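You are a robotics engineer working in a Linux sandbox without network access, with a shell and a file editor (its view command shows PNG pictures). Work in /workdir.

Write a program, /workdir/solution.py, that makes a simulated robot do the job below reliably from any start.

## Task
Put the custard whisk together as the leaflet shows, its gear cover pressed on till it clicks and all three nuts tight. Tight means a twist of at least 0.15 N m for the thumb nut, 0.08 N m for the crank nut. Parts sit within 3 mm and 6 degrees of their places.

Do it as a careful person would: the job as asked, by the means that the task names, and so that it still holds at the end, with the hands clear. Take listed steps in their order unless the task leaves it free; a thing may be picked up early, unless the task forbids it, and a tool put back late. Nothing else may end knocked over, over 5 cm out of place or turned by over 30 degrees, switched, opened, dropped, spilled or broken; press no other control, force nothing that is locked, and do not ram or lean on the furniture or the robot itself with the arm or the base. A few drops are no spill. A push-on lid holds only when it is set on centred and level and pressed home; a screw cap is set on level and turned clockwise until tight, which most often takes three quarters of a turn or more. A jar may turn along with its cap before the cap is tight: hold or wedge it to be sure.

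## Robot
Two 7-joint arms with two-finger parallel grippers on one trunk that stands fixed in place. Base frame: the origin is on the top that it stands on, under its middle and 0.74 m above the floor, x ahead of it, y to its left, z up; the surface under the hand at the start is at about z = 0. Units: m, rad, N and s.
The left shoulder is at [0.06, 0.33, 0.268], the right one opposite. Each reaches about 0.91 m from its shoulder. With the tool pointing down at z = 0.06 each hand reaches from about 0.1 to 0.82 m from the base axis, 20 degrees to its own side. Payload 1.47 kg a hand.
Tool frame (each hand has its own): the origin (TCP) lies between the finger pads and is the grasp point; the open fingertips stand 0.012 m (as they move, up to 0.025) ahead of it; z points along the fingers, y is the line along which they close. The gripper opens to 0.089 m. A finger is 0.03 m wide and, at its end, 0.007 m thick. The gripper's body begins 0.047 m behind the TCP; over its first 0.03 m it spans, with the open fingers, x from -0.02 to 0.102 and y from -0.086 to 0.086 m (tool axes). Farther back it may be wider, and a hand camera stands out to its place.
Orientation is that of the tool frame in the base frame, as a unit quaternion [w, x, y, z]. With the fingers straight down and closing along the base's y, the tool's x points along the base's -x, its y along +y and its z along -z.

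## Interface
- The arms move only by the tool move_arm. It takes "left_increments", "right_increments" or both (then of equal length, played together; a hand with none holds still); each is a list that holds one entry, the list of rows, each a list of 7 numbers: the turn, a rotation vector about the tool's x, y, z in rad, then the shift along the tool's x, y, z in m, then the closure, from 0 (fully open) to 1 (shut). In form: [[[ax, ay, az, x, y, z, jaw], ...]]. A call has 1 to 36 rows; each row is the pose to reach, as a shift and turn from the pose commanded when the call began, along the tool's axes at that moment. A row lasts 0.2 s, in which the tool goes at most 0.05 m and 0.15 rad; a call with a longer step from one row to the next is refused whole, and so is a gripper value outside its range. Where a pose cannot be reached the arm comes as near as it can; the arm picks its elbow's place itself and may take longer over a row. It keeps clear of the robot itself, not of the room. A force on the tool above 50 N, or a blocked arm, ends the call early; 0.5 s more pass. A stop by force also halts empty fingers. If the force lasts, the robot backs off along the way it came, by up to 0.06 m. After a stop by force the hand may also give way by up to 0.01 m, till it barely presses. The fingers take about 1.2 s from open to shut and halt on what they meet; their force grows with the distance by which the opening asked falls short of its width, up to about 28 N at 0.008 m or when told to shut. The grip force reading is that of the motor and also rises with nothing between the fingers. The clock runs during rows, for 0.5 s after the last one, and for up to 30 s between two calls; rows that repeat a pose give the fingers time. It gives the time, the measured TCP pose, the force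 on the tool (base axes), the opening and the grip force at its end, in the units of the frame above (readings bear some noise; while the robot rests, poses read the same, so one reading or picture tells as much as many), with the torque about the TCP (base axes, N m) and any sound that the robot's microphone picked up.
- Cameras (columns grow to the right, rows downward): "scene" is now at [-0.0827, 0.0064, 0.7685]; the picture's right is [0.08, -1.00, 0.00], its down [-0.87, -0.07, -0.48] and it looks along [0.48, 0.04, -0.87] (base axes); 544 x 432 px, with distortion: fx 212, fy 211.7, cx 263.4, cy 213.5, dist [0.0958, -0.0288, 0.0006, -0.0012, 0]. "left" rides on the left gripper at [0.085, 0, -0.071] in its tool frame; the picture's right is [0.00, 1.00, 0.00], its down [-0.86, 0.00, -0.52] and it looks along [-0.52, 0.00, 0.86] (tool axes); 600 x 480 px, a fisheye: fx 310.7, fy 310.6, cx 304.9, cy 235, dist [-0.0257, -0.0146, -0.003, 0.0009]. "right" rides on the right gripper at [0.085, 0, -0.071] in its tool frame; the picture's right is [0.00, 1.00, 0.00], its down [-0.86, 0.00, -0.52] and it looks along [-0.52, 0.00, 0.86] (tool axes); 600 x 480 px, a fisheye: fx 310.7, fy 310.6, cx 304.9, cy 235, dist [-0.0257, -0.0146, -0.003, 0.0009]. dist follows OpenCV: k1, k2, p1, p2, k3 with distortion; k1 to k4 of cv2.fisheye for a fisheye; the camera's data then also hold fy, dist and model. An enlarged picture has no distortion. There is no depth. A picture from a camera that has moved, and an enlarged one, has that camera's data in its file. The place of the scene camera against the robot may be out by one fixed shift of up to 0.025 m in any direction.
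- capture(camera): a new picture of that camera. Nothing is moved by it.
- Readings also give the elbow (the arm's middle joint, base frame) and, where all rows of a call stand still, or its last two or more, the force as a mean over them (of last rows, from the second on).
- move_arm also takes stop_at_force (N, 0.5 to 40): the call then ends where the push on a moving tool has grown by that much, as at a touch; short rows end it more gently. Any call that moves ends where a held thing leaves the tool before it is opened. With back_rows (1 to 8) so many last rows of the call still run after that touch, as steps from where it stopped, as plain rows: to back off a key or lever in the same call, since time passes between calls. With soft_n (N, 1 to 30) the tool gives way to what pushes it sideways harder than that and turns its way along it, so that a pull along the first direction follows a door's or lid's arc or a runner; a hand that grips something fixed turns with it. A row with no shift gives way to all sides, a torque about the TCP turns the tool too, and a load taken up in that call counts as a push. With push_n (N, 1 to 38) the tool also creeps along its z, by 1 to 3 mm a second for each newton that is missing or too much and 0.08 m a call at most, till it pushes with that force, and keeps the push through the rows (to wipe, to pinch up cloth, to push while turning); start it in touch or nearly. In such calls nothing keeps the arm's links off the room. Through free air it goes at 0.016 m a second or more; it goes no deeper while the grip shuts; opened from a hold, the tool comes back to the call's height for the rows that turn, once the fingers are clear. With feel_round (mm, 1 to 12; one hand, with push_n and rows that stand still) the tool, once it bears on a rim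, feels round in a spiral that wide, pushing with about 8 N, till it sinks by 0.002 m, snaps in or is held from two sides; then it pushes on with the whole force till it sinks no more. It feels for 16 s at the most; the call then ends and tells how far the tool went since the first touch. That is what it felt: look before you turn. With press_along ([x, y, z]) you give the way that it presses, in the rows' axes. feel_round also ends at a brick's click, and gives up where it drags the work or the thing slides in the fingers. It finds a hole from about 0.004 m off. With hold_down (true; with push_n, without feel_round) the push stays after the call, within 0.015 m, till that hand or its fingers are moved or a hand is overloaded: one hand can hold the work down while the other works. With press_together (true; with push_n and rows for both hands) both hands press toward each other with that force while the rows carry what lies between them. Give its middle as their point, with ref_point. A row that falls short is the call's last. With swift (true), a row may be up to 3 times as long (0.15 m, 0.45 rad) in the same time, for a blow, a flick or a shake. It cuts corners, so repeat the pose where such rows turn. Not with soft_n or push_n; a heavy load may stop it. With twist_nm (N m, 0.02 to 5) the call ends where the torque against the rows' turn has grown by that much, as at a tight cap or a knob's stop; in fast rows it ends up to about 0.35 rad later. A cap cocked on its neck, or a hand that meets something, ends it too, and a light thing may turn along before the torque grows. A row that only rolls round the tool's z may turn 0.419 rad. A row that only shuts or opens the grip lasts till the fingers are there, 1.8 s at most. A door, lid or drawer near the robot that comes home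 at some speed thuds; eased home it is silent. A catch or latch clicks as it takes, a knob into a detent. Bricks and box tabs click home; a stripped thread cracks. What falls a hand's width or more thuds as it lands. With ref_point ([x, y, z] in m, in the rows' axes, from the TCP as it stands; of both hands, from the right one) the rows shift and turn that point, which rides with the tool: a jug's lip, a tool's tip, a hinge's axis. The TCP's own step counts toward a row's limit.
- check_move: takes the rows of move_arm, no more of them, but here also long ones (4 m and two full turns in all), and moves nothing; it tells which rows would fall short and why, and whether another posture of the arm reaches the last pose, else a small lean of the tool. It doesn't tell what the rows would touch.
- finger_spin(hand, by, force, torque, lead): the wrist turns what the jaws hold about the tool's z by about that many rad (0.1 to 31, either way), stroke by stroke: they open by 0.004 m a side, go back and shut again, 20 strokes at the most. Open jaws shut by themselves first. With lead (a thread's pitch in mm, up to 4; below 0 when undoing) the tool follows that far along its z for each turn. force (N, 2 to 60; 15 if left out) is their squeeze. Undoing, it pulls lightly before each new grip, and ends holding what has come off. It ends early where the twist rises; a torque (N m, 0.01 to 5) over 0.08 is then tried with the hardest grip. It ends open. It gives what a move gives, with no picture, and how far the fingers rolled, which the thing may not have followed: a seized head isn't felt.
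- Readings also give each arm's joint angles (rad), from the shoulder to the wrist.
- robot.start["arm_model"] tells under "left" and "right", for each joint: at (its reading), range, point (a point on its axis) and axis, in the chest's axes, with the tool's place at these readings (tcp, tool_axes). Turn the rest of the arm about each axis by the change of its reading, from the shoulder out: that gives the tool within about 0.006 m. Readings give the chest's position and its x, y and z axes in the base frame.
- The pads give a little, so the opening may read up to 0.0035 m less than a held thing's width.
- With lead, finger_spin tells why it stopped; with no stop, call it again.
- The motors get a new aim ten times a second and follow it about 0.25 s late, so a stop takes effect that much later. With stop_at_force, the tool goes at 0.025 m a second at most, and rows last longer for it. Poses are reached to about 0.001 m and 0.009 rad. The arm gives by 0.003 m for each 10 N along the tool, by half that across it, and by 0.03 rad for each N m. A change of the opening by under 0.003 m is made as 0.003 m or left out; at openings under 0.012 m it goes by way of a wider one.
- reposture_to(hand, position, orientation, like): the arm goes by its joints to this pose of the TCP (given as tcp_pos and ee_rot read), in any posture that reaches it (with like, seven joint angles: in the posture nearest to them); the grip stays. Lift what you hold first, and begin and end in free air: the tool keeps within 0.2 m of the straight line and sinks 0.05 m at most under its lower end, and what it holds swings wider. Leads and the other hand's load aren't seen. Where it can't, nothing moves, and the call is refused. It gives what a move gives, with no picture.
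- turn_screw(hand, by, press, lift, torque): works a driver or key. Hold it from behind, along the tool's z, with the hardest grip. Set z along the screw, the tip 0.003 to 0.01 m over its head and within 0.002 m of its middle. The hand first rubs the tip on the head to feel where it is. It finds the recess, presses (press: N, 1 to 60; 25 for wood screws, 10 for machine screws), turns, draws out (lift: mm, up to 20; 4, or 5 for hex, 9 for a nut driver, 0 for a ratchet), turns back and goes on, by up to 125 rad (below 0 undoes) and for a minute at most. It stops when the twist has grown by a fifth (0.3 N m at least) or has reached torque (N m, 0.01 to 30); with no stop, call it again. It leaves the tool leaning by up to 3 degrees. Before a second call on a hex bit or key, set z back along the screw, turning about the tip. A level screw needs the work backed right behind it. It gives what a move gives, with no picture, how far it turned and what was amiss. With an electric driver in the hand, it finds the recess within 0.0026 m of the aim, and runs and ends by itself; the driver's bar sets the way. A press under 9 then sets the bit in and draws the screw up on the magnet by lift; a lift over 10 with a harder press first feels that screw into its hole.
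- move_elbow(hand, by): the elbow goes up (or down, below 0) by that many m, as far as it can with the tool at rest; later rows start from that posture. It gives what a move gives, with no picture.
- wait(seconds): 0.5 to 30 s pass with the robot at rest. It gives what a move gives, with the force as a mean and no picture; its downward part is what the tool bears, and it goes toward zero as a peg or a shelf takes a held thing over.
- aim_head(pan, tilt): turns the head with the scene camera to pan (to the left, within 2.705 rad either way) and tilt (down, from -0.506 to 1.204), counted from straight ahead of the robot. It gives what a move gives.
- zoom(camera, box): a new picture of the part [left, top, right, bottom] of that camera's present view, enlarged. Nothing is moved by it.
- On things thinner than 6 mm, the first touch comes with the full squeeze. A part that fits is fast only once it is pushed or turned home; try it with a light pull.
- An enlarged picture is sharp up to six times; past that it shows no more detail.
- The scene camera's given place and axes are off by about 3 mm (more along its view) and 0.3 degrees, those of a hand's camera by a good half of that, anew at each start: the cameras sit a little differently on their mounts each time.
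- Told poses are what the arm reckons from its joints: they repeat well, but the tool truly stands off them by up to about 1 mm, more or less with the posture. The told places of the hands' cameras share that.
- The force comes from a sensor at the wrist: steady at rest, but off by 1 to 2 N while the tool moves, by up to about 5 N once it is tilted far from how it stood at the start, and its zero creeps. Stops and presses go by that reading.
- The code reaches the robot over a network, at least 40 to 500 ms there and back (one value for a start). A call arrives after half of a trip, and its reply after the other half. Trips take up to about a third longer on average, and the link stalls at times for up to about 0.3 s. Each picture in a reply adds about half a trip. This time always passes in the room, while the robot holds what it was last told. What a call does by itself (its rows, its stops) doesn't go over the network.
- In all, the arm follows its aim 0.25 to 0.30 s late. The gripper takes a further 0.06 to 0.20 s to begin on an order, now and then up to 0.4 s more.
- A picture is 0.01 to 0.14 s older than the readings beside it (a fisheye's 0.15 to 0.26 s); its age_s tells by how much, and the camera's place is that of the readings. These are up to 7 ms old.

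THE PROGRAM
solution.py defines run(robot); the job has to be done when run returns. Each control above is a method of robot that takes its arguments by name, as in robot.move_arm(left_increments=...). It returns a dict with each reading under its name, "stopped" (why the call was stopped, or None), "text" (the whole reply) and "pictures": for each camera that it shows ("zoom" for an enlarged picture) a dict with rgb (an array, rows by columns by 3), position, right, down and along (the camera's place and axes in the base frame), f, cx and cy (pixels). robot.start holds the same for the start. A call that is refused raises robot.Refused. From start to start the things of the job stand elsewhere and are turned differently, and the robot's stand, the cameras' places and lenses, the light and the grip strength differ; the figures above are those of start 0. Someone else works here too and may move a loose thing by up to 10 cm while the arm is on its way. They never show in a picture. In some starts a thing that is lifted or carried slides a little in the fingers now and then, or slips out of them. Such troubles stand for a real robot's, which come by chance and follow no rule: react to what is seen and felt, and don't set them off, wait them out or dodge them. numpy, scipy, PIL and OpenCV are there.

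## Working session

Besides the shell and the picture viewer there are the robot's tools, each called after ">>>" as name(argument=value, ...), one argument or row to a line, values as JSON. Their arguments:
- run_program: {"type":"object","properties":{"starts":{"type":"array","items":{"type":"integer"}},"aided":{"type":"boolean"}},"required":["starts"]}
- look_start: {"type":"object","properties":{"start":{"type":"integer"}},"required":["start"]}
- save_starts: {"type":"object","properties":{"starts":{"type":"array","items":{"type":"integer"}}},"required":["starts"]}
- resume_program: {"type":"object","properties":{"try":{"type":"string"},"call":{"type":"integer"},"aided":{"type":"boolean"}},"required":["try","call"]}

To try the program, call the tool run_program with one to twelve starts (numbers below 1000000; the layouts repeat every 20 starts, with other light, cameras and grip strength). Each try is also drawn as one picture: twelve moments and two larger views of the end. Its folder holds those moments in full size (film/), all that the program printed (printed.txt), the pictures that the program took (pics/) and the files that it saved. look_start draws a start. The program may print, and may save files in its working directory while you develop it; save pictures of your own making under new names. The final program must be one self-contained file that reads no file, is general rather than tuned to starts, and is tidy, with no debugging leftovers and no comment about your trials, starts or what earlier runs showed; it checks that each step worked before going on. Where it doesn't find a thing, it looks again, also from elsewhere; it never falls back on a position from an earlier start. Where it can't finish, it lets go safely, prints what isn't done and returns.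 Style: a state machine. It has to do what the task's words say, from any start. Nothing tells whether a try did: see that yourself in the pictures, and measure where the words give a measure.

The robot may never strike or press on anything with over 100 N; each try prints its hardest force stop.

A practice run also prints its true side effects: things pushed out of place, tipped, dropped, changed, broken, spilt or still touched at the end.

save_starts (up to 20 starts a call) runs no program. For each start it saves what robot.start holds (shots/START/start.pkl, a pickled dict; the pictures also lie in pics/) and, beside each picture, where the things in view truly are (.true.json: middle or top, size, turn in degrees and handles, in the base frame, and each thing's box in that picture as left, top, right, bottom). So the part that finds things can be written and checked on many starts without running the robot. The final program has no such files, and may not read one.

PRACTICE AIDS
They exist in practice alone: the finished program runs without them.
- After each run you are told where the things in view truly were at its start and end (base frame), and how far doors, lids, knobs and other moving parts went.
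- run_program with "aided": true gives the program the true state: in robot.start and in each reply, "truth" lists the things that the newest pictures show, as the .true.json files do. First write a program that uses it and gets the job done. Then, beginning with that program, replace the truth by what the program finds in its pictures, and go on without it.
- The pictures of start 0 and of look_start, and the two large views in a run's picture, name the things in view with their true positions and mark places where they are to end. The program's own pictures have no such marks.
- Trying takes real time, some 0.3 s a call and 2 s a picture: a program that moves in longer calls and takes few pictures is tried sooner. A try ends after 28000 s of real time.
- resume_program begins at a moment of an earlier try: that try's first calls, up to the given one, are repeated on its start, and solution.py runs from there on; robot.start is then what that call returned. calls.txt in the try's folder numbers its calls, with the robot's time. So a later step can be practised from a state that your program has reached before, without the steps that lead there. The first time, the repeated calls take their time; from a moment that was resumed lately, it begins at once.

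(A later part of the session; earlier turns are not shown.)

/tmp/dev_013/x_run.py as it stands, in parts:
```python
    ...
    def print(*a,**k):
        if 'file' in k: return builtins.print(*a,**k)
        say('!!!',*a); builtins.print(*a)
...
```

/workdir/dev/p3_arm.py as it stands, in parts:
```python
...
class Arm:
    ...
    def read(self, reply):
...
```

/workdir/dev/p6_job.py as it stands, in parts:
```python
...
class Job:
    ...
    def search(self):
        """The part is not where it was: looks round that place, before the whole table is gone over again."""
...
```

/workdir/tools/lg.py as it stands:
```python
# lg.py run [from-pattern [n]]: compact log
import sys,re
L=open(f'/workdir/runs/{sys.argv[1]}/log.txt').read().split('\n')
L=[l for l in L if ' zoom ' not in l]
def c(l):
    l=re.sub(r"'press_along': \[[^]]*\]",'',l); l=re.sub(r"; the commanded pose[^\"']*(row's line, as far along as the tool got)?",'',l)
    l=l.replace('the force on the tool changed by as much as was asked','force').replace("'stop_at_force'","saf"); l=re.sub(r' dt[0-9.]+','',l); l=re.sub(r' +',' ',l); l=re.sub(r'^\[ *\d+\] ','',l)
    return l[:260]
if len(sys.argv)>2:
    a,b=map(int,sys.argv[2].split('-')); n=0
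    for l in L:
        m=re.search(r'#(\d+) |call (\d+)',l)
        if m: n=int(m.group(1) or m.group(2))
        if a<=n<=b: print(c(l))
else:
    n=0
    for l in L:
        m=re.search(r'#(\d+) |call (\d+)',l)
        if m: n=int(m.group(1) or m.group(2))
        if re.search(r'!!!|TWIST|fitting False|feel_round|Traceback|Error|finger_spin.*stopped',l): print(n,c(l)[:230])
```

View /workdir/runs/015_start26/film.png

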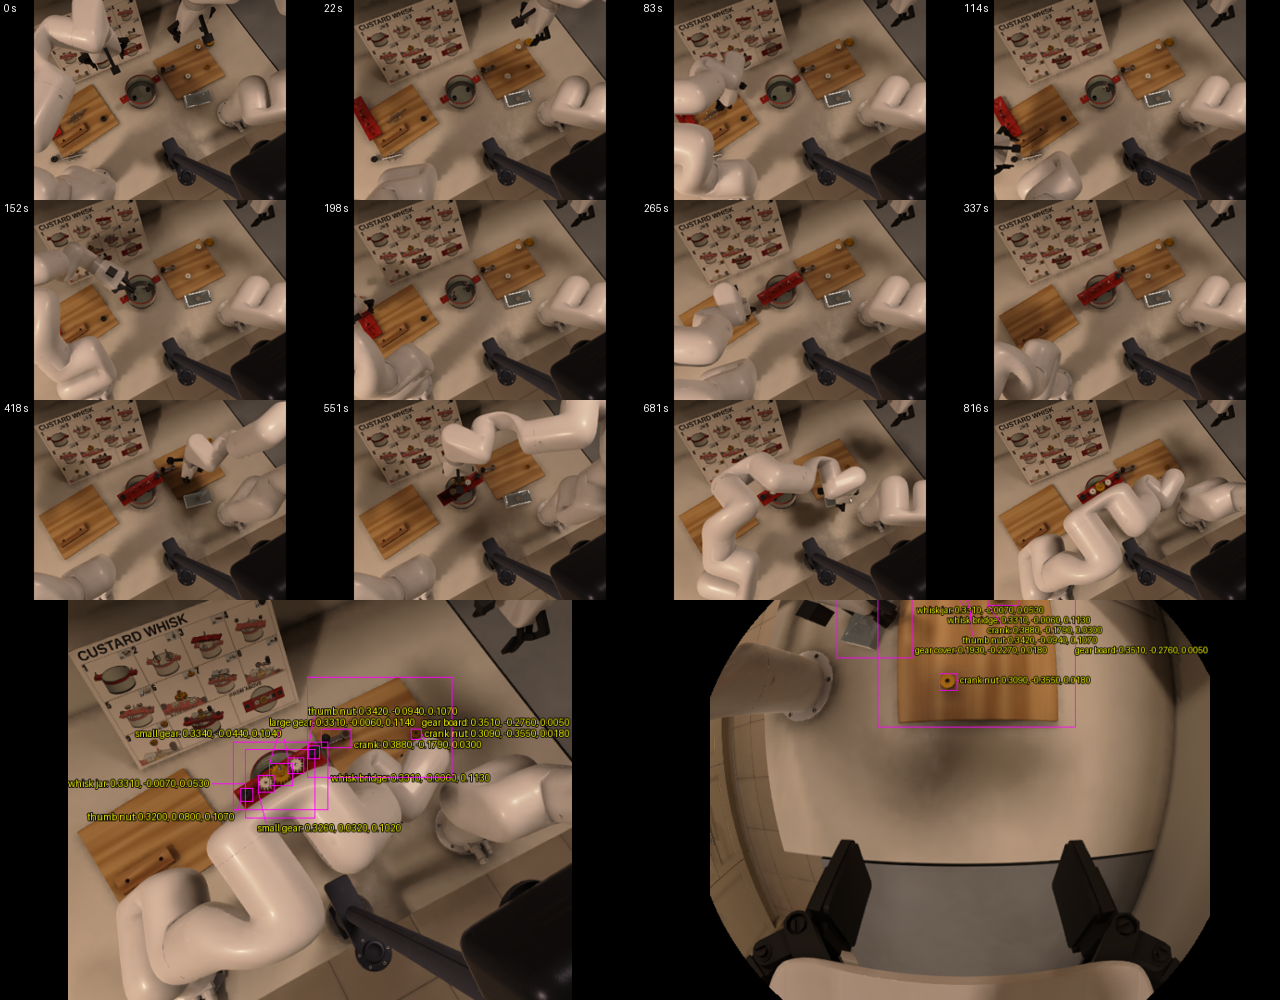

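```bash
cd /workdir && python3 tools/lg.py 015_start26 25-104 | cut -c1-215
```

```text
#26 R 8 [ 329.5 -480.2 299.1] F [-0.7 -0.4 -0.1] M [ 0.08 -0.09 -0.03] op88.7 q7 -1.70 
leaflet [0.26 0.35] [527.5 58.5 0.4] t0.1 y1.0
jar [0.58 0.52] [332.6 -6.1 1.5] t0.1 y97.6
board [0.66 0.76] [ 351.3 -274. -0.4] t0.1 y1.3
board [0.51 0.73] [353. 294.4 -0.8] t0.1 y8.3
block [0.44 0.32 0.52] [293.5 348.9 9.3] t0.2 y8.3
bridge [0.63 0.5 ] [427. 418.5 9. ] t0.3 y7.0
large gear [0.25] [ 429.8 -439.6 -0.1] t4.5 y-3.8
large gear [0.09 0.07] [ 323.9 -351.8 32.8] t117.0 y-93.8
cover [0.59 0.64] [ 190.9 -226.1 4.9] t10.6 y76.8
cover [0.59 0.64] [ 190.9 -226.1 4.9] t10.6 y76.8
cover [0.16] [295.8 672.8 0. ] t4.0 y0.1
crank [0.58 0.61] [ 387.4 -203. 10.4] t0.7 y87.4
crank [0.24 0.12] [210.4 399.3 3. ] t3.5 y52.6
crank [0.18 0.11] [268.9 154. 8.6] t9.1 y45.7
crank nut [0.61 0.65] [ 308.8 -353.6 9.7] t1.6 y1.1
crank nut [0.13 0.11] [293.4 374.5 22.2] t83.3 y-174.3
crank nut [0.08 0.06] [289.9 307.3 19.6] t93.4 y-4.7
thumb nut [0.68 0.66] [302. 196. 12.6] t2.0 y-62.6
thumb nut [0.71 0.61] [238.3 444.2 -0.3] t3.1 y-176.7
thumb nut [0.19] [ 394.6 -143.1 18.7] t116.4 y111.6
thumb nut [0.11 0.06] [381. 41. 16.8] t97.0 y-133.8
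beater [0.43 0.43] [200.7 330.5 28. ] t98.6 y126.2
beater [0.46 0.32] [353.4 342.7 28.4] t91.0 y-74.8
beater [0.21 0.26] [325.4 275.3 31.9] t94.7 y149.5
beater [0.23 0.21] [305. 412.4 24. ] t88.5 y-43.4
beater [0.15 0.12] [ 318. -215.5 8.9] t65.0 y-94.8
beater [0.13 0.13] [ 425.3 -340.7 52.7] t119.0 y-89.9
small gear [0.54 0.44] [ 310.1 -244.9 11.6] t1.7 y135.3
small gear [0.42 0.38] [ 427.6 -370.5 11.2] t3.0 y-110.4
small gear [0.3] [234.8 661.9 18.4] t103.3 y8.1
small gear [0.24 0.08] [ 401.1 -146.2 20.5] t102.6 y106.9
small gear [0.06 0.07] [305.8 288.4 28.8] t87.0 y-150.1
small gear [0.06 0.05] [291.6 366.9 30.3] t88.0 y-176.2
== choose beater call 28
== look beater call 28
#30 L 13 [365.7 273.6 136.8] F [ 0. -0.1 0. ] M [ 0.01 0. -0.01] op88.7 q7 -1.11 
look beater [0.5] [353.2 342.6 28. ] t91.6 y-74.6
== plan beater call 31
plan left fitting True cost 0.15 open 26 pitch -60 [377.2 254.4 40.2] t148.4 y105.3
== pick beater call 31
#33 L 5 {saf: 10} [382.4 233.3 74.9] F [ 0. 0.3 -0.2] M [-0.03 0.03 0. ] op25.7 q7 -0.48 
pick beater [0.47 0.5 ] [353.2 342.5 27.5] t91.8 y-74.7
moved 0.8 mm 0.2 deg
#35 L 5 {saf: 8} [380. 243.2 58.5] F [-0.1 0.1 -0.3] M [ 0.02 0.01 -0.01] op25.7 q7 -0.46 
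#36 L 9 {saf: 6} [377.3 253.7 39.8] F [-0.1 0.3 -0.1] M [-0.03 0.01 -0.01] op25.7 q7 -0.45 
#37 L 1 [377.5 253.9 39.9] F [ 0. 0.4 -0.1] M [-0.06 0.02 0. ] op8.0 q7 -0.45 
#38 L 7 [377.3 253.8 85.1] F [ 0. 0.3 -0.4] M [-0.05 0.01 -0.01] op8.0 q7 -0.52 
== carry beater call 38
#40 L 19 [347. -32. 206.9] F [0.4 0.1 0.1] M [ 0.06 0. -0.01] op8.0 q7 -2.31 
held beater [0.48] [325.3 -59.4 123. ] t13.6 y-125.2
grip change 27 [16.39 0.41 14.08] [ 1.67 13.68 -1.59]
whisk [0.61] [332.1 -6.6 0.2] t0.3 y98.1
== align beater call 41
#43 L 4 {saf: 10} [345.4 -32.2 124.7] F [0.2 0.2 0.2] M [ 0.04 -0.01 0.01] op8.0 q7 -2.32 
held beater [0.39] [337.4 -43.2 32.2] t0.8 y-126.2
grip change 1 [14.34 0.36 15.8 ] [ 2.34 13.35 -2.04]
whisk [0.08] [325.1 -7.9 0.6] t0.3 y97.3
whisk [0.66] [331.1 -6.6 -0.9] t0.3 y98.3
off by 1.32 mm 0.71 deg [-0.03 -0.28 1.29]
== insert beater call 45
#46 L 2 {saf: 8} [345.6 -32.3 123.3] F [0.2 0. 0.1] M [ 0.05 -0.01 0. ] op8.0 q7 -2.33 
#47 L 16 {saf: 7} [346. -32.3 104.4] F [1.5 0. 1. ] M [ 0.05 -0.1 -0.01] op8.0 q7 -2.36 ["stopped in row 13 (left hand): force's line, as far along as the tool got"]
height 2.4 lateral [0.63 0.18]
== square_up beater call 47
== release beater call 47
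#48 L 1 [345.5 -32.3 104.2] F [0.5 0. 0.5] M [ 0.05 0.02 -0.03] op16.8 q7 -2.36 
#49 L 7 [372.7 0.6 145.7] F [ 0.2 -0.2 0.4] M [ 0.06 0.01 -0.02] op16.8 q7 -2.32 
== check beater call 49
whisk [0.42] [332. -7.5 -1. ] t0.3 y97.7
seated beater [0.11] [336.2 -44.2 11.4] t0.2 y-126.4
sits [ 0.1 -0.9 1.8] t0.5 y0.9
== choose beater call 50
== look beater call 50
#52 L 14 [231.9 412.6 123.8] F [-0.1 -0.1 0.4] M [ 0.04 -0.03 0.01] op88.7 q7 -2.56 
look beater [0.39] [199.1 330.6 19. ] t89.4 y140.0
== plan beater call 53
plan left fitting True cost 1.46 open 26 pitch 70 [220.8 416.4 37. ] t160.6 y75.8
== pick beater call 53
#55 L 4 {saf: 10} [224.4 429.4 74.8] F [0.1 0. 0.3] M [0.02 0.01 0. ] op26.0 q7 -2.46 
pick beater [0.42 0.39] [199.1 330.4 19.6] t89.5 y139.9
moved 0.4 mm 0.1 deg
#57 L 5 {saf: 8} [223.5 423.2 57.9] F [0.1 0. 0.3] M [0.02 0. 0. ] op26.0 q7 -2.47 
#58 L 9 {saf: 6} [221.3 416.7 37.8] F [ 0.1 -0.1 0.4] M [0.03 0. 0. ] op26.0 q7 -2.51 
#59 L 1 [221.2 416.7 37.7] F [0.2 0. 0.3] M [0.02 0.02 0. ] op8.0 q7 -2.51 
#60 L 7 [221.6 416.4 82.4] F [ 0.3 0.1 -0.5] M [ 0.01 0.03 -0.01] op8.0 q7 -2.44 
== carry beater call 60
#62 L 20 [320.3 111.4 203.6] F [0.7 0. 0. ] M [ 0.05 0.02 -0.04] op8.0 q7 0.10 
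#63 L 6 [342. 39.5 206.8] F [0.6 0.2 0. ] M [ 0.03 0.01 -0.01] op8.0 q7 0.66 
held beater [0.36] [325.9 27.8 118. ] t4.2 y-83.8
grip change 1 [-0.93 -0.04 2.8 ] [ 0.99 -4.08 1.1 ]
whisk [0.43] [332.4 -6.6 -0.8] t0.2 y98.2
== align beater call 64
#66 L 4 {saf: 10} [339.3 38.4 122.6] F [0.5 0.1 0. ] M [ 0.04 -0.01 -0.01] op8.0 q7 0.60 
held beater [0.32] [336.1 37.5 35.9] t11.7 y-81.4
grip change 27 [ 0.4 -0.16 -8.16] [0.67 7.59 0.12]
whisk [0.45] [332.9 -5.7 -0.5] t0.2 y97.2
off by 8.21 mm 11.56 deg [ 5.8 4.13 -4.09]
#69 L 5 {saf: 10} [341.8 46.8 118.1] F [ 0.6 0. -0.1] M [ 0.05 0. -0.05] op8.0 q7 0.49 
held beater [0.36] [323. 25. 31.4] t6.2 y-68.1
grip change 27 [0.78 0.12 0.83] [0.92 1.18 0.56]
whisk [0.45] [332.9 -6. -0.9] t0.0 y97.6
off by 5.07 mm 6.22 deg [-1.2 -1.02 4.82]
#72 L 5 [344.3 41.9 123. ] F [ 0.6 0.2 -0.2] M [ 0.02 0.02 -0.01] op8.0 q7 0.57 
held beater [0.27] [329. 31.3 35. ] t1.1 y-81.2
grip change 27 [-0.35 -0.02 -0.19] [-0.16 2.1 0.23]
whisk [0.46] [333.1 -6.2 -0.7] t0.2 y97.3
off by 2.07 mm 1.88 deg [ 1.38 -0.58 -1.43]
== insert beater call 73
#74 L 3 {saf: 8} [345.7 41.5 118.4] F [ 0.8 0.4 -0.1] M [0.03 0.01 0. ] op8.0 q7 0.58 
#75 L 16 {saf: 7} [345.9 41.1 98.2] F [ 0.2 -0.1 1.3] M [ 0.01 0.05 -0.03] op8.0 q7 0.56 ["stopped in row 14 (left hand): force's line, as far along as the tool got"]
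height 0.6 lateral [ 0.22 -0.22]
== square_up beater call 75
== release beater call 75
#76 L 1 [345.9 41.4 98.1] F [0.8 0.1 0.3] M [ 0.03 0.02 -0.04] op16.8 q7 0.56 
#77 L 7 [393.4 73.6 116.3] F [ 0.5 -0.1 0.3] M [ 0.04 0.01 -0.03] op16.8 q7 0.59 
== check beater call 77
whisk [0.54] [333.2 -6.1 -0.8] t0.1 y97.5
seated beater [0.23] [327.7 30.6 9.5] t0.5 y-83.2
sits [ 0.4 -0.7 -0.2] t0.5 y-0.7
== choose beater call 78
== look bridge call 78
#80 L 16 [448.9 431.1 178.9] F [0.2 0.2 0. ] M [-0.03 0.05 0. ] op88.7 q7 0.22 
look bridge [0.51] [426.1 419.1 7.5] t2.0 y6.6
== plan bridge call 81
plan left fitting True cost 0.76 open 76 pitch -0 [426.5 419.8 31.6] t178.0 y-72.3
== pick bridge call 81
#83 L 5 {saf: 10} [428.4 421.1 70.9] F [0.4 0.1 0.3] M [-0.02 0.06 0. ] op76.0 q7 -0.17 
pick bridge [0.64 0.53] [426.4 419.7 9.8] t0.2 y6.8
moved 2.3 mm 2.0 deg
#85 L 5 {saf: 8} [426.9 419.7 55.1] F [ 0.3 0.2 -0.1] M [-0.04 0.05 0. ] op76.0 q7 -0.13 
#86 L 9 {saf: 6} [426.9 420. 33.5] F [0.1 0.1 0. ] M [-0.01 0.02 0. ] op76.0 q7 -0.10 
#87 L 1 [426.9 419.9 33.6] F [0.3 0.1 0. ] M [-0.01 -0.03 -0.01] op58.0 q7 -0.11 
#88 L 7 [426.8 420. 78.7] F [ 0.1 0.2 -1.7] M [-0.03 0.02 -0.01] op58.0 q7 -0.11 
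== carry bridge call 88
#90 L 18 [333.1 -5.3 158. ] F [ 0.3 0.3 -1.7] M [-0.04 0.05 0. ] op58.0 q7 -0.57 
held bridge [0.54] [333.2 -4.5 128.9] t0.7 y-82.3
grip change 1 [-0.83 -0.22 5.07] [0.7 0.05 0.06]
whisk [0.75] [332.4 -7.8 0.3] t0.1 y97.3
== align bridge call 91
#93 L 2 {saf: 10} [332.8 -7.5 149.3] F [ 0.2 0.2 -1.4] M [-0.03 0.03 0.01] op58.0 q7 -0.57 
held bridge [0.56] [332.6 -6.6 120.2] t0.3 y-83.2
grip change 1 [-0.8 -0.18 5.04] [0.8 0.1 0.04]
whisk [0.77] [332.2 -7.8 0.9] t0.2 y97.4
off by 1.51 mm 0.54 deg [-0.53 -1.12 -0.87]
== insert bridge call 94
#95 L 2 {saf: 8} [332.7 -8.7 146. ] F [ 0.1 0.2 -1.6] M [-0.04 0.02 0. ] op58.0 q7 -0.56 
#96 L 2 [332.7 -8.6 145.5] F [ 0.2 0.3 -1.6] M [-0.05 0.04 0. ] op58.0 q7 -0.56 
#97 L 23 {saf: 7} [332.9 -8.6 119.6] F [ 0.3 0.4 -1.6] M [-0.03 -0.01 0.01] op58.0 q7 -0.53 ["stopped in row 17 (left hand): force's line, as far along as the tool got"]
height 8.2 lateral [0.63 0.02]
#99 L 3 {'push_n': 10, 'feel_round': 2.5, } [330.6 -8.6 112.1] F [0.3 0. 5. ] M [ 0.11 0.06 -0.7 ] op58.0 q7 -0.54 ['the left tool went since the first touch: [-0.0022, 0.0002, -0.0076]']
height 0.7 lateral [-1.67 0.02]
== square_up bridge call 99
== release bridge call 99
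#100 L 1 [330.6 -8.4 112.2] F [ 0.2 0.2 -0.1] M [-0.02 0.04 -0.01] op67.7 q7 -0.54 
#101 L 7 [330.1 -5.5 169.9] F [ 0.3 0.3 -0.4] M [-0.04 0.06 -0.01] op67.7 q7 -0.57 
== check bridge call 101
whisk [0.5] [331.1 -8.1 1.3] t0.1 y97.1
seated bridge [0.49] [330.9 -8. 83.3] t0.3 y-82.9
sits [-0.1 -0. 0.4] t0.2 y0.0
== choose bridge call 102
== look thumb nut call 102
#104 L 9 [309.5 181.2 112.4] F [ 0.1 0.4 -0.1] M [-0.06 0.02 0. ] op88.4 q7 -0.50 
look thumb nut [0.26] [302.2 194. 12.3] t0.9 y121.7
```

```bash
cd /workdir && python3 tools/lg.py 015_start26 190-208 | cut -c1-215;  python3 tools/lg.py 015_start26 256-295 | cut -c1-215; ls runs/015_start26/fits | tr '\n' ' '; cat tools/sf.py
```

```text
#190 R 20 [334.4 -55.6 178.1] F [-0.2 0.1 -0.6] M [ 0. -0.04 0. ] op33.2 q7 1.97 
#191 R 3 [335.8 -45. 178.7] F [-0.2 -0.2 -0.4] M [ 0.03 -0.04 0. ] op33.2 q7 2.13 
held small gear [0.6] [336.1 -44.9 153.3] t0.4 y7.6
grip change 1 [ 0.04 -0.12 -0.33] [ 0.04 0.32 -0.15]
whisk [0.48] [331.7 -6.8 0.9] t0.3 y97.7
== align small gear call 192
#194 R 2 {saf: 10} [336.3 -44.5 161. ] F [-0.2 -0.2 -0.6] M [ 0.04 -0.03 0. ] op33.2 q7 2.13 
held small gear [0.62] [336.6 -44.1 135.5] t0.7 y7.6
grip change 1 [-0.07 -0.09 -0.3 ] [ 0.02 0.26 -0.15]
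whisk [0.55] [332.3 -7.3 1.5] t0.6 y97.7
peg beater [0.17] [337.8 -45.3 11.3] t0.6 y-132.8
off by 0.59 mm 45.11 deg [-0.1 -0.44 0.38]
#197 R 8 [336.1 -44.9 161.4] F [-0.3 0.1 -0.2] M [-0.02 -0.05 -0.01] op33.2 q7 1.36 
held small gear [0.58] [336. -44.6 135.8] t0.3 y52.6
grip change 1 [-0.17 -0.1 -0.15] [ 0.05 0.37 -0.08]
whisk [0.48] [332.5 -7. 1. ] t0.5 y97.7
peg beater [0.16] [337.7 -45.3 10.8] t0.5 y-173.2
off by 0.69 mm 0.32 deg [ 0.55 0.3 -0.28]
== insert small gear call 198
#199 R 5 {saf: 8} [336.7 -44.2 142.2] F [-0.4 -0.3 -0.7] M [ 0.06 -0.07 0. ] op33.2 q7 1.38 
#200 R 16 {saf: 7} [337.2 -44. 137.7] F [-0.6 -0.4 0.9] M [ 0.01 -0.04 0.01] op33.2 q7 1.38 ["stopped in row 6 (right hand): force's line, as far along as the tool got"]
height 15.6 lateral [0.55 0.6 ]
#202 R 3 {'push_n': 10, 'feel_round': 2.5, } [335.3 -48.2 125.7] F [0.3 0.1 0.7] M [ 0.06 -0.14 -0.01] op33.2 q7 1.37 ['the right tool went since the first touch: [-0.0019, -0.0042, -0.0116]', 'stopped in row 3 (rig
height 3.6 lateral [-1.35 -3.6 ]
== square_up small gear call 202
#203 R 9 [333.2 -45.9 126.1] F [ 1.1 -0.6 -0.4] M [0.1 0.01 0.01] op33.2 q7 2.18 
== release small gear call 203
#204 R 1 [333.2 -45.8 126.1] F [-0.2 -0.5 -0.2] M [ 0.07 -0.03 0. ] op42.3 q7 2.18 
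#205 R 7 [330.9 -46.7 186.9] F [-0.3 -0.2 -0.8] M [ 0.03 -0.05 0. ] op42.3 q7 2.12 
== check small gear call 205
whisk [0.56] [332.6 -7.1 1.8] t0.7 y97.3
seated small gear [0.64] [334.2 -45.6 100. ] t4.3 y8.6
sits [-2. -1. 2.7] t3.7 y1.2
== choose small gear call 206
== look small gear call 206
#208 R 13 [ 426.3 -386.9 108.7] F [-0.6 -0.7 -0.6] M [ 0.14 -0.1 -0.02] op88.7 q7 1.18 
look small gear [0.61] [ 427.2 -374.5 12.1] t0.2 y-110.8
#256 R 7 {saf: 8} [329.9 -7.2 194.9] F [-0.3 -0.2 -0.5] M [ 0.03 -0.04 0. ] op13.9 q7 -1.86 
#257 R 2 [329.9 -7.1 195.1] F [-0.1 -0.3 -0.4] M [ 0.04 -0.01 0. ] op13.9 q7 -1.86 
#258 R 31 {saf: 7} [330.2 -6.2 145.1] F [ 0. -0.5 0. ] M [0.02 0.02 0.01] op13.9 q7 -1.87 ["stopped in row 29 (right hand): force's line, as far along as the tool got"]
height 1.4 lateral [0.32 0.07]
== square_up large gear call 258
== release large gear call 258
#259 R 1 [329.4 -5.6 145.1] F [-0.1 -0.2 -0.1] M [ 0.03 -0.01 0. ] op23.1 q7 -1.87 
#260 R 7 [328.5 -6. 205.6] F [ 0. 0. -0.3] M [ 0.01 0. -0.01] op23.1 q7 -1.87 
== check large gear call 260
whisk [0.52] [332.6 -7. -0.6] t0.7 y97.3
seated large gear [0.53] [330.2 -6. 97.8] t0.2 y37.3
sits [-0.5 1.2 2.9] t0.9 y0.0
== choose large gear call 261
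== look cover call 261
#263 R 15 [ 188.4 -158.2 113.6] F [1.2 1. 0. ] M [-0.16 0.14 -0.08] op88.4 q7 -0.34 
look cover [0.59] [ 191.8 -225.6 5. ] t10.6 y77.0
== plan cover call 264
#266 R 14 [ 330.7 -480.9 299.1] F [-0.6 -0.8 -0.3] M [ 0.14 -0.08 -0.03] op88.4 q7 -1.61 
plan left fitting True cost 0.26 open 76 pitch -0 [ 186.9 -224.2 32. ] t169.4 y68.7
== pick cover call 266
#268 L 20 [ 199.7 -109.7 171.9] F [0.5 0.1 0.2] M [-0.02 0.07 -0.02] op75.7 q7 1.36 
#269 L 7 [ 179.3 -221.8 71.9] F [0.3 0.2 0. ] M [-0.03 0.03 -0.02] op75.7 q7 2.15 
pick cover [0.7 0.58] [ 191.3 -225.8 5.2] t10.6 y76.8
moved 0.5 mm 0.2 deg
#271 L 5 {saf: 8} [ 182.3 -223.1 54.1] F [0.6 0.2 0.1] M [-0.04 0.08 -0.02] op75.7 q7 2.15 
#272 L 9 {saf: 6} [ 185.9 -224.9 32.4] F [0.3 0.1 0. ] M [-0.02 0.04 -0.01] op75.7 q7 2.12 
#273 L 1 [ 185.9 -224.8 32.7] F [0.4 0. 0.3] M [0. 0.06 0.01] op65.3 q7 2.12 
!!! cover: the fingers did not close on it as they should
== recover cover call 273
#274 wait {'seconds': 1} []
#275 L 1 [ 185.9 -224.8 32.6] F [ 0.4 -0.1 0.1] M [0. 0.05 0. ] op76.3 q7 2.12 
#276 L 6 {saf: 20} [ 179.8 -221.7 71.1] F [0.3 0.1 0. ] M [-0.03 0.03 -0.02] op76.3 q7 2.15 
== choose cover call 276
== look cover call 276
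#278 L 20 [297.5 413.5 263.3] F [0.2 0. 0.2] M [0. 0.01 0. ] op76.3 q7 -0.88 
#279 L 7 [329.7 601. 299.8] F [ 0.4 -0.1 0. ] M [ 0.01 0.04 -0.02] op76.3 q7 -1.73 
#281 R 12 [ 206.7 -216.8 132.2] F [0. 0.4 0. ] M [-0.07 -0.01 0.02] op88.4 q7 0.01 
look cover [0.66] [ 192.3 -225.9 5.3] t10.9 y76.7
== plan cover call 282
#284 R 12 [ 331. -479.4 299.7] F [-0.5 -0.8 -0.2] M [ 0.13 -0.07 -0.03] op88.4 q7 -1.62 
plan left fitting True cost 0.26 open 76 pitch -0 [ 187.3 -224.4 32.4] t169.1 y66.9
== pick cover call 284
#286 L 20 [ 202.3 -108.8 174.3] F [0.5 0.4 0.1] M [-0.06 0.06 -0.02] op76.3 q7 1.93 
#287 L 7 [ 181.9 -221.6 72.7] F [0.4 0. 0.2] M [-0.01 0.05 -0.01] op76.3 q7 2.15 
pick cover [0.7 0.65] [ 191.9 -226.1 5.5] t10.8 y76.7
moved 0.4 mm 0.2 deg
#289 L 5 {saf: 8} [ 184.5 -222.8 54.9] F [0.3 0.2 0.3] M [-0.04 0.03 -0.02] op76.3 q7 2.13 
#290 L 2 [ 184.4 -222.8 55. ] F [0.3 0.2 0.3] M [-0.03 0.04 -0.01] op76.3 q7 2.13 
#291 L 9 {saf: 6} [ 186.8 -224.9 32.5] F [0.1 0.1 0.3] M [-0.01 0.01 -0.01] op76.3 q7 2.13 
#292 L 1 [ 187.1 -224.6 33.1] F [0.3 0.6 0.6] M [-0.04 0.03 -0.01] op63.6 q7 2.13 
!!! cover: the fingers did not close on it as they should
== recover cover call 292
#293 wait {'seconds': 1} []
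#294 L 1 [ 187. -224.8 33. ] F [0.3 0.1 0.2] M [-0.03 0.02 -0.01] op76.3 q7 2.13 
#295 L 6 {saf: 20} [ 180.5 -221. 71.5] F [0.3 0.1 0.2] M [-0.02 0.03 -0.02] op76.3 q7 2.17 
== choose cover call 295
== look cover call 295
016_look_beater.jpg 017_pick_beater.jpg 018_held_beater.jpg 018_whisk.jpg 019_held_beater.jpg 019_whisk.jpg 020_whisk.jpg 021_seated_beater.jpg 021_whisk.jpg 022_look_beater.jpg 023_pick_beater.jpg 024_held_beater.jpg 024_whisk.jpg 025_held_beater.jpg 025_whisk.jpg 026_held_beater.jpg 026_whisk.jpg 027_held_beater.jpg 027_whisk.jpg 028_seated_beater.jpg 028_whisk.jpg 029_look_bridge.jpg 030_pick_bridge.jpg 031_held_bridge.jpg 031_whisk.jpg 032_held_bridge.jpg 032_whisk.jpg 034_seated_bridge.jpg 034_whisk.jpg 035_look_thumb_nut.jpg 036_look_thumb_nut.jpg 037_pick_thumb_nut.jpg 038_held_thumb_nut.jpg 038_whisk.jpg 039_held_thumb_nut.jpg 039_whisk.jpg 040_seated_thumb_nut.jpg 040_whisk.jpg 041_look_thumb_nut.jpg 042_pick_thumb_nut.jpg 043_held_thumb_nut.jpg 044_look_thumb_nut.jpg 045_pick_thumb_nut.jpg 046_held_thumb_nut.jpg 046_whisk.jpg 047_held_thumb_nut.jpg 047_whisk.jpg 048_seated_thumb_nut.jpg 048_whisk.jpg 049_look_small_gear.jpg 050_pick_small_gear.jpg 051_held_small_gear.jpg 051_whisk.jpg 052_held_small_gear.jpg 052_peg_beater.jpg 052_whisk.jpg 053_held_small_gear.jpg 053_peg_beater.jpg 053_whisk.jpg 055_seated_small_gear.jpg 055_whisk.jpg 056_look_small_gear.jpg 057_pick_small_gear.jpg 058_held_small_gear.jpg 058_whisk.jpg 059_held_small_gear.jpg 059_peg_beater.jpg 059_whisk.jpg 060_held_small_gear.jpg 060_peg_beater.jpg 060_whisk.jpg 061_seated_small_gear.jpg 061_whisk.jpg 062_look_large_gear.jpg 064_look_large_gear.jpg 065_pick_large_gear.jpg 066_held_large_gear.jpg 066_whisk.jpg 067_held_large_gear.jpg 067_whisk.jpg 068_seated_large_gear.jpg 068_whisk.jpg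 069_look_cover.jpg 070_pick_cover.jpg 071_look_cover.jpg 072_pick_cover.jpg 073_look_cover.jpg 074_look_cover.jpg 075_pick_cover.jpg 076_look_cover.jpg 077_pick_cover.jpg 078_look_cover.jpg 079_pick_cover.jpg 080_look_cover.jpg 081_pick_cover.jpg # sf.py run cols size pattern...  montage of fit overlays
import sys,glob,cv2,numpy as np
run,cols,N=sys.argv[1],int(sys.argv[2]),int(sys.argv[3]); fs=[]
for p in sys.argv[4:]: fs+=sorted(glob.glob(f'/workdir/runs/{run}/fits/*{p}*'))
M=np.zeros(((len(fs)+cols-1)//cols*N,cols*N,3),np.uint8)
for k,f in enumerate(fs):
    im=cv2.imread(f); s=N/max(im.shape[:2]); im=cv2.resize(im,None,fx=s,fy=s,interpolation=cv2.INTER_AREA)[:N,:N]
    M[k//cols*N:k//cols*N+im.shape[0],k%cols*N:k%cols*N+im.shape[1]]=im
cv2.imwrite('/workdir/v/a.png',M)
```

```bash
cd /workdir && python3 tools/sf.py 015_start26 4 440 017_pick 018_held 019_held 021_seated 024_held 025_held 026_held 027_held 028_seated 029_look 052_peg 070_pick
```

```text
(no output)
```

View /workdir/v/a.png

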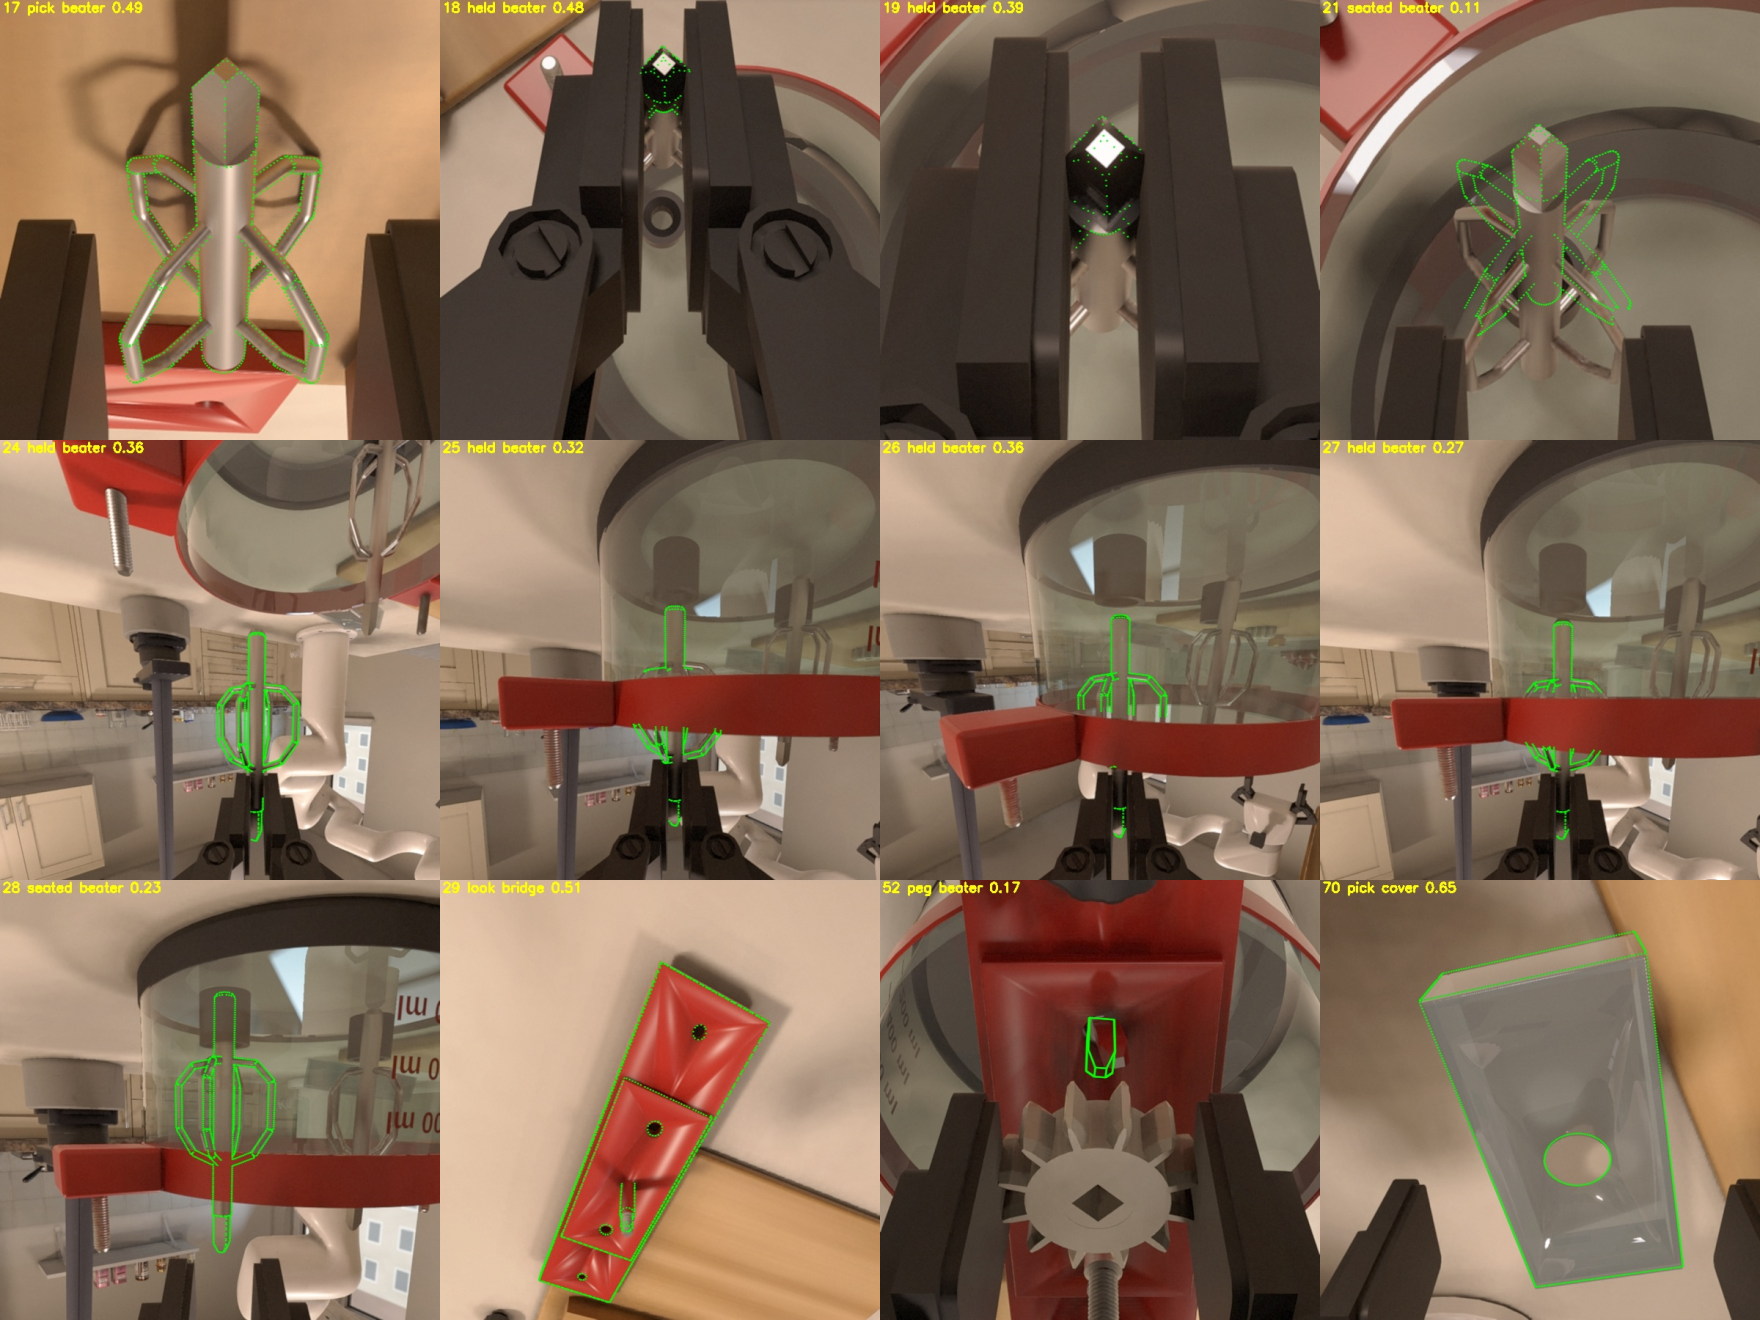

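```bash
cd /workdir && cat > tools/gs.py <<'F'
import sys,re,glob
pat=sys.argv[1]; kinds=sys.argv[2].split(',')
for f in sorted(glob.glob(f'/workdir/runs/{pat}/log.txt')):
    L=open(f).read().split('\n'); out=''; kind=''
    for i,l in enumerate(L):
        l=re.sub(r' +',' ',l[7:]).replace('[ ','[')
        m=re.match(r'== \w+ (.*) call',l)
        if m: kind=m.group(1)
        if kind not in kinds and kinds!=['all']: continue
        if l.startswith('plan'):
            if out: print(out)
            out='%s %s %s p%s:'%(f.split('/')[-2][-2:],kind[:7],'' if 'True' in l else 'DOWN',re.search(r'pitch (\S+)',l).group(1))
        if ' held ' in l: sc=re.search(r'\[([\d.]+)',l).group(1)
        m=re.search(r'grip change (\d+) \[(.*?)\] \[(.*?)\]',l)
        if m:
            t=list(map(float,m.group(2).split())); r=list(map(float,m.group(3).split()))
            out+=' (%s%s x%.1f z%.1f p%.1f)'%(sc,'*' if m.group(1)!='1' else '',t[0],t[2],r[1])
        m=re.search(r' height (\S+)',l)
        if m: out+=' h'+m.group(1)
        if 'seated' in l: out+=' S'+re.search(r'\[([\d.]+)',l).group(1)
        m=re.search(r'sits \[(.*?)\] t(\S+)',l)
        if m: out+=' [%s] t%s'%m.groups()
    if out: print(out)
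F
python3 tools/gs.py '015*' beater; python3 tools/gs.py '013*' beater | cut -c1-200
```

```text
21 beater  p20: (0.57 x-0.1 z0.5 p-1.1) (0.39 x-0.0 z0.9 p-0.6) h-0.5 S0.4 [0.5 0.4 -0.9] t0.5
21 beater  p20: (0.46 x-0.5 z0.3 p-0.2) (0.45 x-0.0 z-0.9 p-1.1) h-0.1 S0.29 [-0.1 -0.1 -0.9] t0.2
22 beater  p20: (0.51 x0.7 z1.2 p0.3) (0.49 x0.8 z0.8 p0.2) h-0.2 S0.3 [0.4 -1. -0.3] t0.7
22 beater  p10: (0.62 x0.5 z-0.3 p-0.1) (0.53 x0.3 z-0.2 p-0.1) h-0.5 S0.52 [-0.5 -0.1 -1.6] t0.1
24 beater  p10: (0.6 x0.1 z0.2 p-0.2) (0.48 x0.2 z-0.2 p-0.6) h-0.6 S0.47 [-0.1 0.3 0. ] t0.4
24 beater DOWN p90: (0.55 x-0.9 z0.5 p0.1)
24 beater  p-60: (0.53 x0.9 z0.2 p0.8) (0.6 x2.3 z-0.7 p1.0) (0.63 x2.4 z-0.8 p1.0) h6.4 h5.1 (0.3* x2.1 z-0.3 p1.0) (0.29* x0.7 z-2.8 p-0.9) h5.4 h4.4 S0.12 [-0.5 0.1 -0.9] t0.2
25 beater DOWN p110: (0.56 x1.1 z-0.8 p0.1)
25 beater  p-60: (0.55 x2.2 z-0.5 p0.7) (0.65 x2.8 z-1.0 p0.8) h3.2 S0.46 [0.3 0.1 -1. ] t0.5
25 beater  p50: (0.54 x-0.7 z1.0 p-1.1) (0.53 x-0.3 z0.4 p-0.5) h-0.3 S0.28 [-0.7 0.1 -0.4] t0.8
26 beater  p-60: (0.48* x16.4 z14.1 p13.7) (0.39 x14.3 z15.8 p13.3) h2.4 S0.11 [0.1 -0.9 1.8] t0.5
26 beater  p70: (0.36 x-0.9 z2.8 p-4.1) (0.32* x0.4 z-8.2 p7.6) (0.36* x0.8 z0.8 p1.2) (0.27* x-0.3 z-0.2 p2.1) h0.6 S0.23 [0.4 -0.7 -0.2] t0.5
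28 beater DOWN p90: (0.55 x0.3 z0.1 p0.1)
28 beater  p-60: (0.41 x1.9 z-0.6 p0.9) (0.53 x-0.1 z-1.2 p-0.3) h1.3 S0.48 [0.2 -0.3 -0.5] t0.5
28 beater  p60: (0.48 x1.4 z1.3 p0.3) (0.37 x-0.9 z5.4 p-3.0) h-1.0 S0.26 [0.5 -0.1 -0.7] t0.5
29 beater  p-0: (0.43 x1.1 z-0.8 p-0.4) (0.37 x1.0 z0.1 p0.2) h0.2 S0.38 [0.4 -0.4 0.5] t0.1
29 beater  p70: (0.44 x0.3 z0.1 p0.2) (0.36 x-0.6 z2.5 p-2.0) h-0.5 S0.22 [-0.2 -0.1 -0.2] t0.3
33 beater  p20: (0.43 x0.5 z0.5 p0.6) (0.37 x0.9 z-0.8 p0.1) h0.1 S0.3 [0.9 0.2 0.4] t0.2
33 beater  p60: (0.29* x1.0 z-2.8 p5.7) (0.24* x1.7 z-6.1 p6.4) h1.0 S0.15 [-0.2 0.8 0. ] t0.9
37 beater  p-0: (0.44 x0.8 z0.8 p0.0) (0.5 x1.2 z0.2 p-0.1) h-0.2 S0.45 [-0. -0.2 0.1] t0.3
37 beater  p40: (0.56 x0.5 z-0.4 p0.5) (0.42 x-0.5 z0.6 p-1.5) h-0.3 S0.47 [-0.8 -0.2 0.1] t0.6
39 beater DOWN p120: (0.47 x1.2 z-1.1 p0.0)
39 beater  p-70: (0.47 x3.2 z-0.7 p1.0) (0.41 x4.2 z-1.2 p1.3) h5.0 h4.4 S0.25 [1.6 0. 0.6] t2.2
39 beater DOWN p-90: (0.41 x1.5 z-2.8 p-2.7)
39 beater  p70:
39 beater  p60: (0.36 x-0.3 z0.3 p-0.1) (0.35 x-1.6 z1.8 p-0.3) (0.36 x-1.6 z1.7 p-0.3) h-0.2 S0.23 [-0.2 -0.1 -0.8] t0.2
20 beater  p10: (0.43* x2.7 z8.6 p0.3) (0.44 x2.6 z9.1 p0.7) h-0.2 S0.34 [0.6 -0.2 0.2] t0.1
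20 beater  p-50: (0.61 x1.1 z-0.5 p0.3) (0.66 x1.3 z-0.6 p0.3) h1.4 S0.48 [0.2 -0.1 -0.5] t0.3
21 beater  p20: (0.6 x0.0 z0.9 p-0.7) (0.35* x0.1 z0.7 p-0.7) h-1.0 S0.41 [0.2 0.4 -0.5] t0.7
21 beater  p20: (0.42 x0.7 z-0.6 p-0.5) (0.41 x0.7 z-1.2 p-1.4) h0.4 S0.31 [-0. 0. -1.2] t0.2
24 beater  p10: (0.55 x-0.1 z0.8 p-0.2) (0.49 x0.0 z0.2 p-0.6) h-0.1 S0.49 [-0.1 -0.2 -0.4] t0.4
24 beater DOWN p90: (0.55 x-1.7 z0.4 p-0.1)
24 beater  p-60:
24 beater  p-60: (0.47 x0.8 z-0.2 p-0.1) (0.56 x2.1 z-0.9 p0.2) h2.6 S0.45 [0. -0.2 -0.2] t0.5
28 beater  p70:
28 beater  p60: (0.57 x1.2 z0.5 p0.4) (0.19* x-0.2 z1.9 p1.0) (0.23* x-0.1 z1.7 p0.9) h-0.1 S0.25 [0.2 0.1 -0.5] t0.1
28 beater DOWN p90: (0.31* x-0.0 z0.1 p0.0)
29 beater  p10: (0.44 x0.3 z-0.6 p-0.0) (0.32* x0.8 z-1.0 p0.3) h0.8 S0.26 [0.9 0.6 0.4] t0.4
29 beater  p70: (0.43 x0.1 z1.3 p-0.3) (0.11* x-0.8 z4.0 p-3.4)
33 beater  p20: (0.43 x0.0 z1.0 p-0.0) (0.31* x-1.0 z0.4 p-1.2) h-0.4 S0.28 [1.2 -0.4 -0.3] t0.4
37 beater  p-0: (0.42 x0.4 z1.0 p0.2) (0.5 x0.6 z0.2 p-0.1) h-0.7 S0.46 [0.3 -0.3 0.1] t0.4
37 beater  p70: (0.33* x-0.3 z1.4 p0.4) (0.16* x0.4 z-0.4 p3.5) h-0.0 S0.19 [0.2 1.2 -0.2] t1.2
39 beater DOWN p-90: (0.33* x0.9 z0.2 p0.5)
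39 beater  p-70: (0.48 x0.1 z0.8 p0.3) (0.4 x-2.4 z-0.1 p-1.6) (0.54 x1.9 z-0.3 p0.6) (0.49 x3.3 z-1.3 p0.9) h3.0 S0.43 [-0.1 0.1 -0.7] t0.8
39 beater DOWN p120: (0.48 x-1.9 z1.5 p-0.1)
39 beater  p-70: (0.53 x0.3 z-0.5 p0.3) (0.5 x1.0 z-0.9 p0.5) h0.4 S0.49 [-0.2 -0.1 -0.6] t0.8
```

```bash
cd /workdir && python3 tools/gs.py '015*' "bridge,thumb nut,small gear,large gear,cover,crank,crank nut" | cut -c1-170
```

```text
21 bridge  p-0: (0.57 x0.1 z-0.8 p0.0) (0.57 x0.1 z-0.7 p0.1) h0.5 S0.58 [0. 0.2 -0.3] t0.7
21 thumb n DOWN p20: (0.5 x-0.1 z0.4 p0.3)
21 thumb n  p-0: (0.4 x-1.1 z1.6 p0.5) (0.37 x-0.7 z1.1 p0.4) h7.0 h7.0 S0.37 [-0.3 0.8 8.5] t0.9
21 thumb n  p-0: (0.49 x-0.6 z1.9 p-0.1) (0.37 x-0.0 z1.3 p-0.0) h6.6 h7.6 S0.39 [-0.2 0.7 7.9] t0.8
21 small g  p-0: (0.54 x0.2 z0.3 p0.4) (0.55 x0.2 z0.1 p-0.1) h1.6 S0.59 [1.1 -0.2 1.9] t0.2
21 small g DOWN p10: (0.55 x0.1 z0.3 p0.0)
21 small g  p-0:
21 small g  p-0: (0.52 x-0.2 z0.3 p0.5) (0.55 x-0.2 z0.2 p0.2) (0.53 x-0.3 z0.3 p0.3) h1.9 S0.61 [0.1 0.1 1.8] t0.3
21 large g  p-0: (0.52 x0.1 z0.8 p-0.1) (0.54 x0.2 z0.6 p-0.2) h1.5 S0.53 [0.1 -0.4 1.9] t0.1
21 cover  p-0: (0.66 x0.1 z-0.1 p-0.1) (0.66 x0.1 z-0.1 p0.0) h5.0 h3.5 h-6.4 S0.72 [-0.2 0. 0.2] t0.2
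21 crank DOWN p10: (0.67 x-0.2 z0.6 p-0.1)
21 crank  p-0: (0.7 x-0.4 z0.1 p-0.1) (0.69 x-0.4 z0.0 p-0.1) h-0.0 S0.67 [-0.6 -0.5 0.9] t2.1
21 crank n  p-0: (0.46 x-0.2 z0.2 p0.1) (0.4 x-0.3 z0.2 p-0.1) h6.5 h6.7 S0.35 [-0.7 -1.1 4.4] t0.5Traceback (most recent call last):
  File "/workdir/tools/gs.py", line 13, in <module>
    if ' held ' in l: sc=re.search(r'\[([\d.]+)',l).group(1)
                         ^^^^^^^^^^^^^^^^^^^^^^^^^^^^^^^^
AttributeError: 'NoneType' object has no attribute 'group'
```

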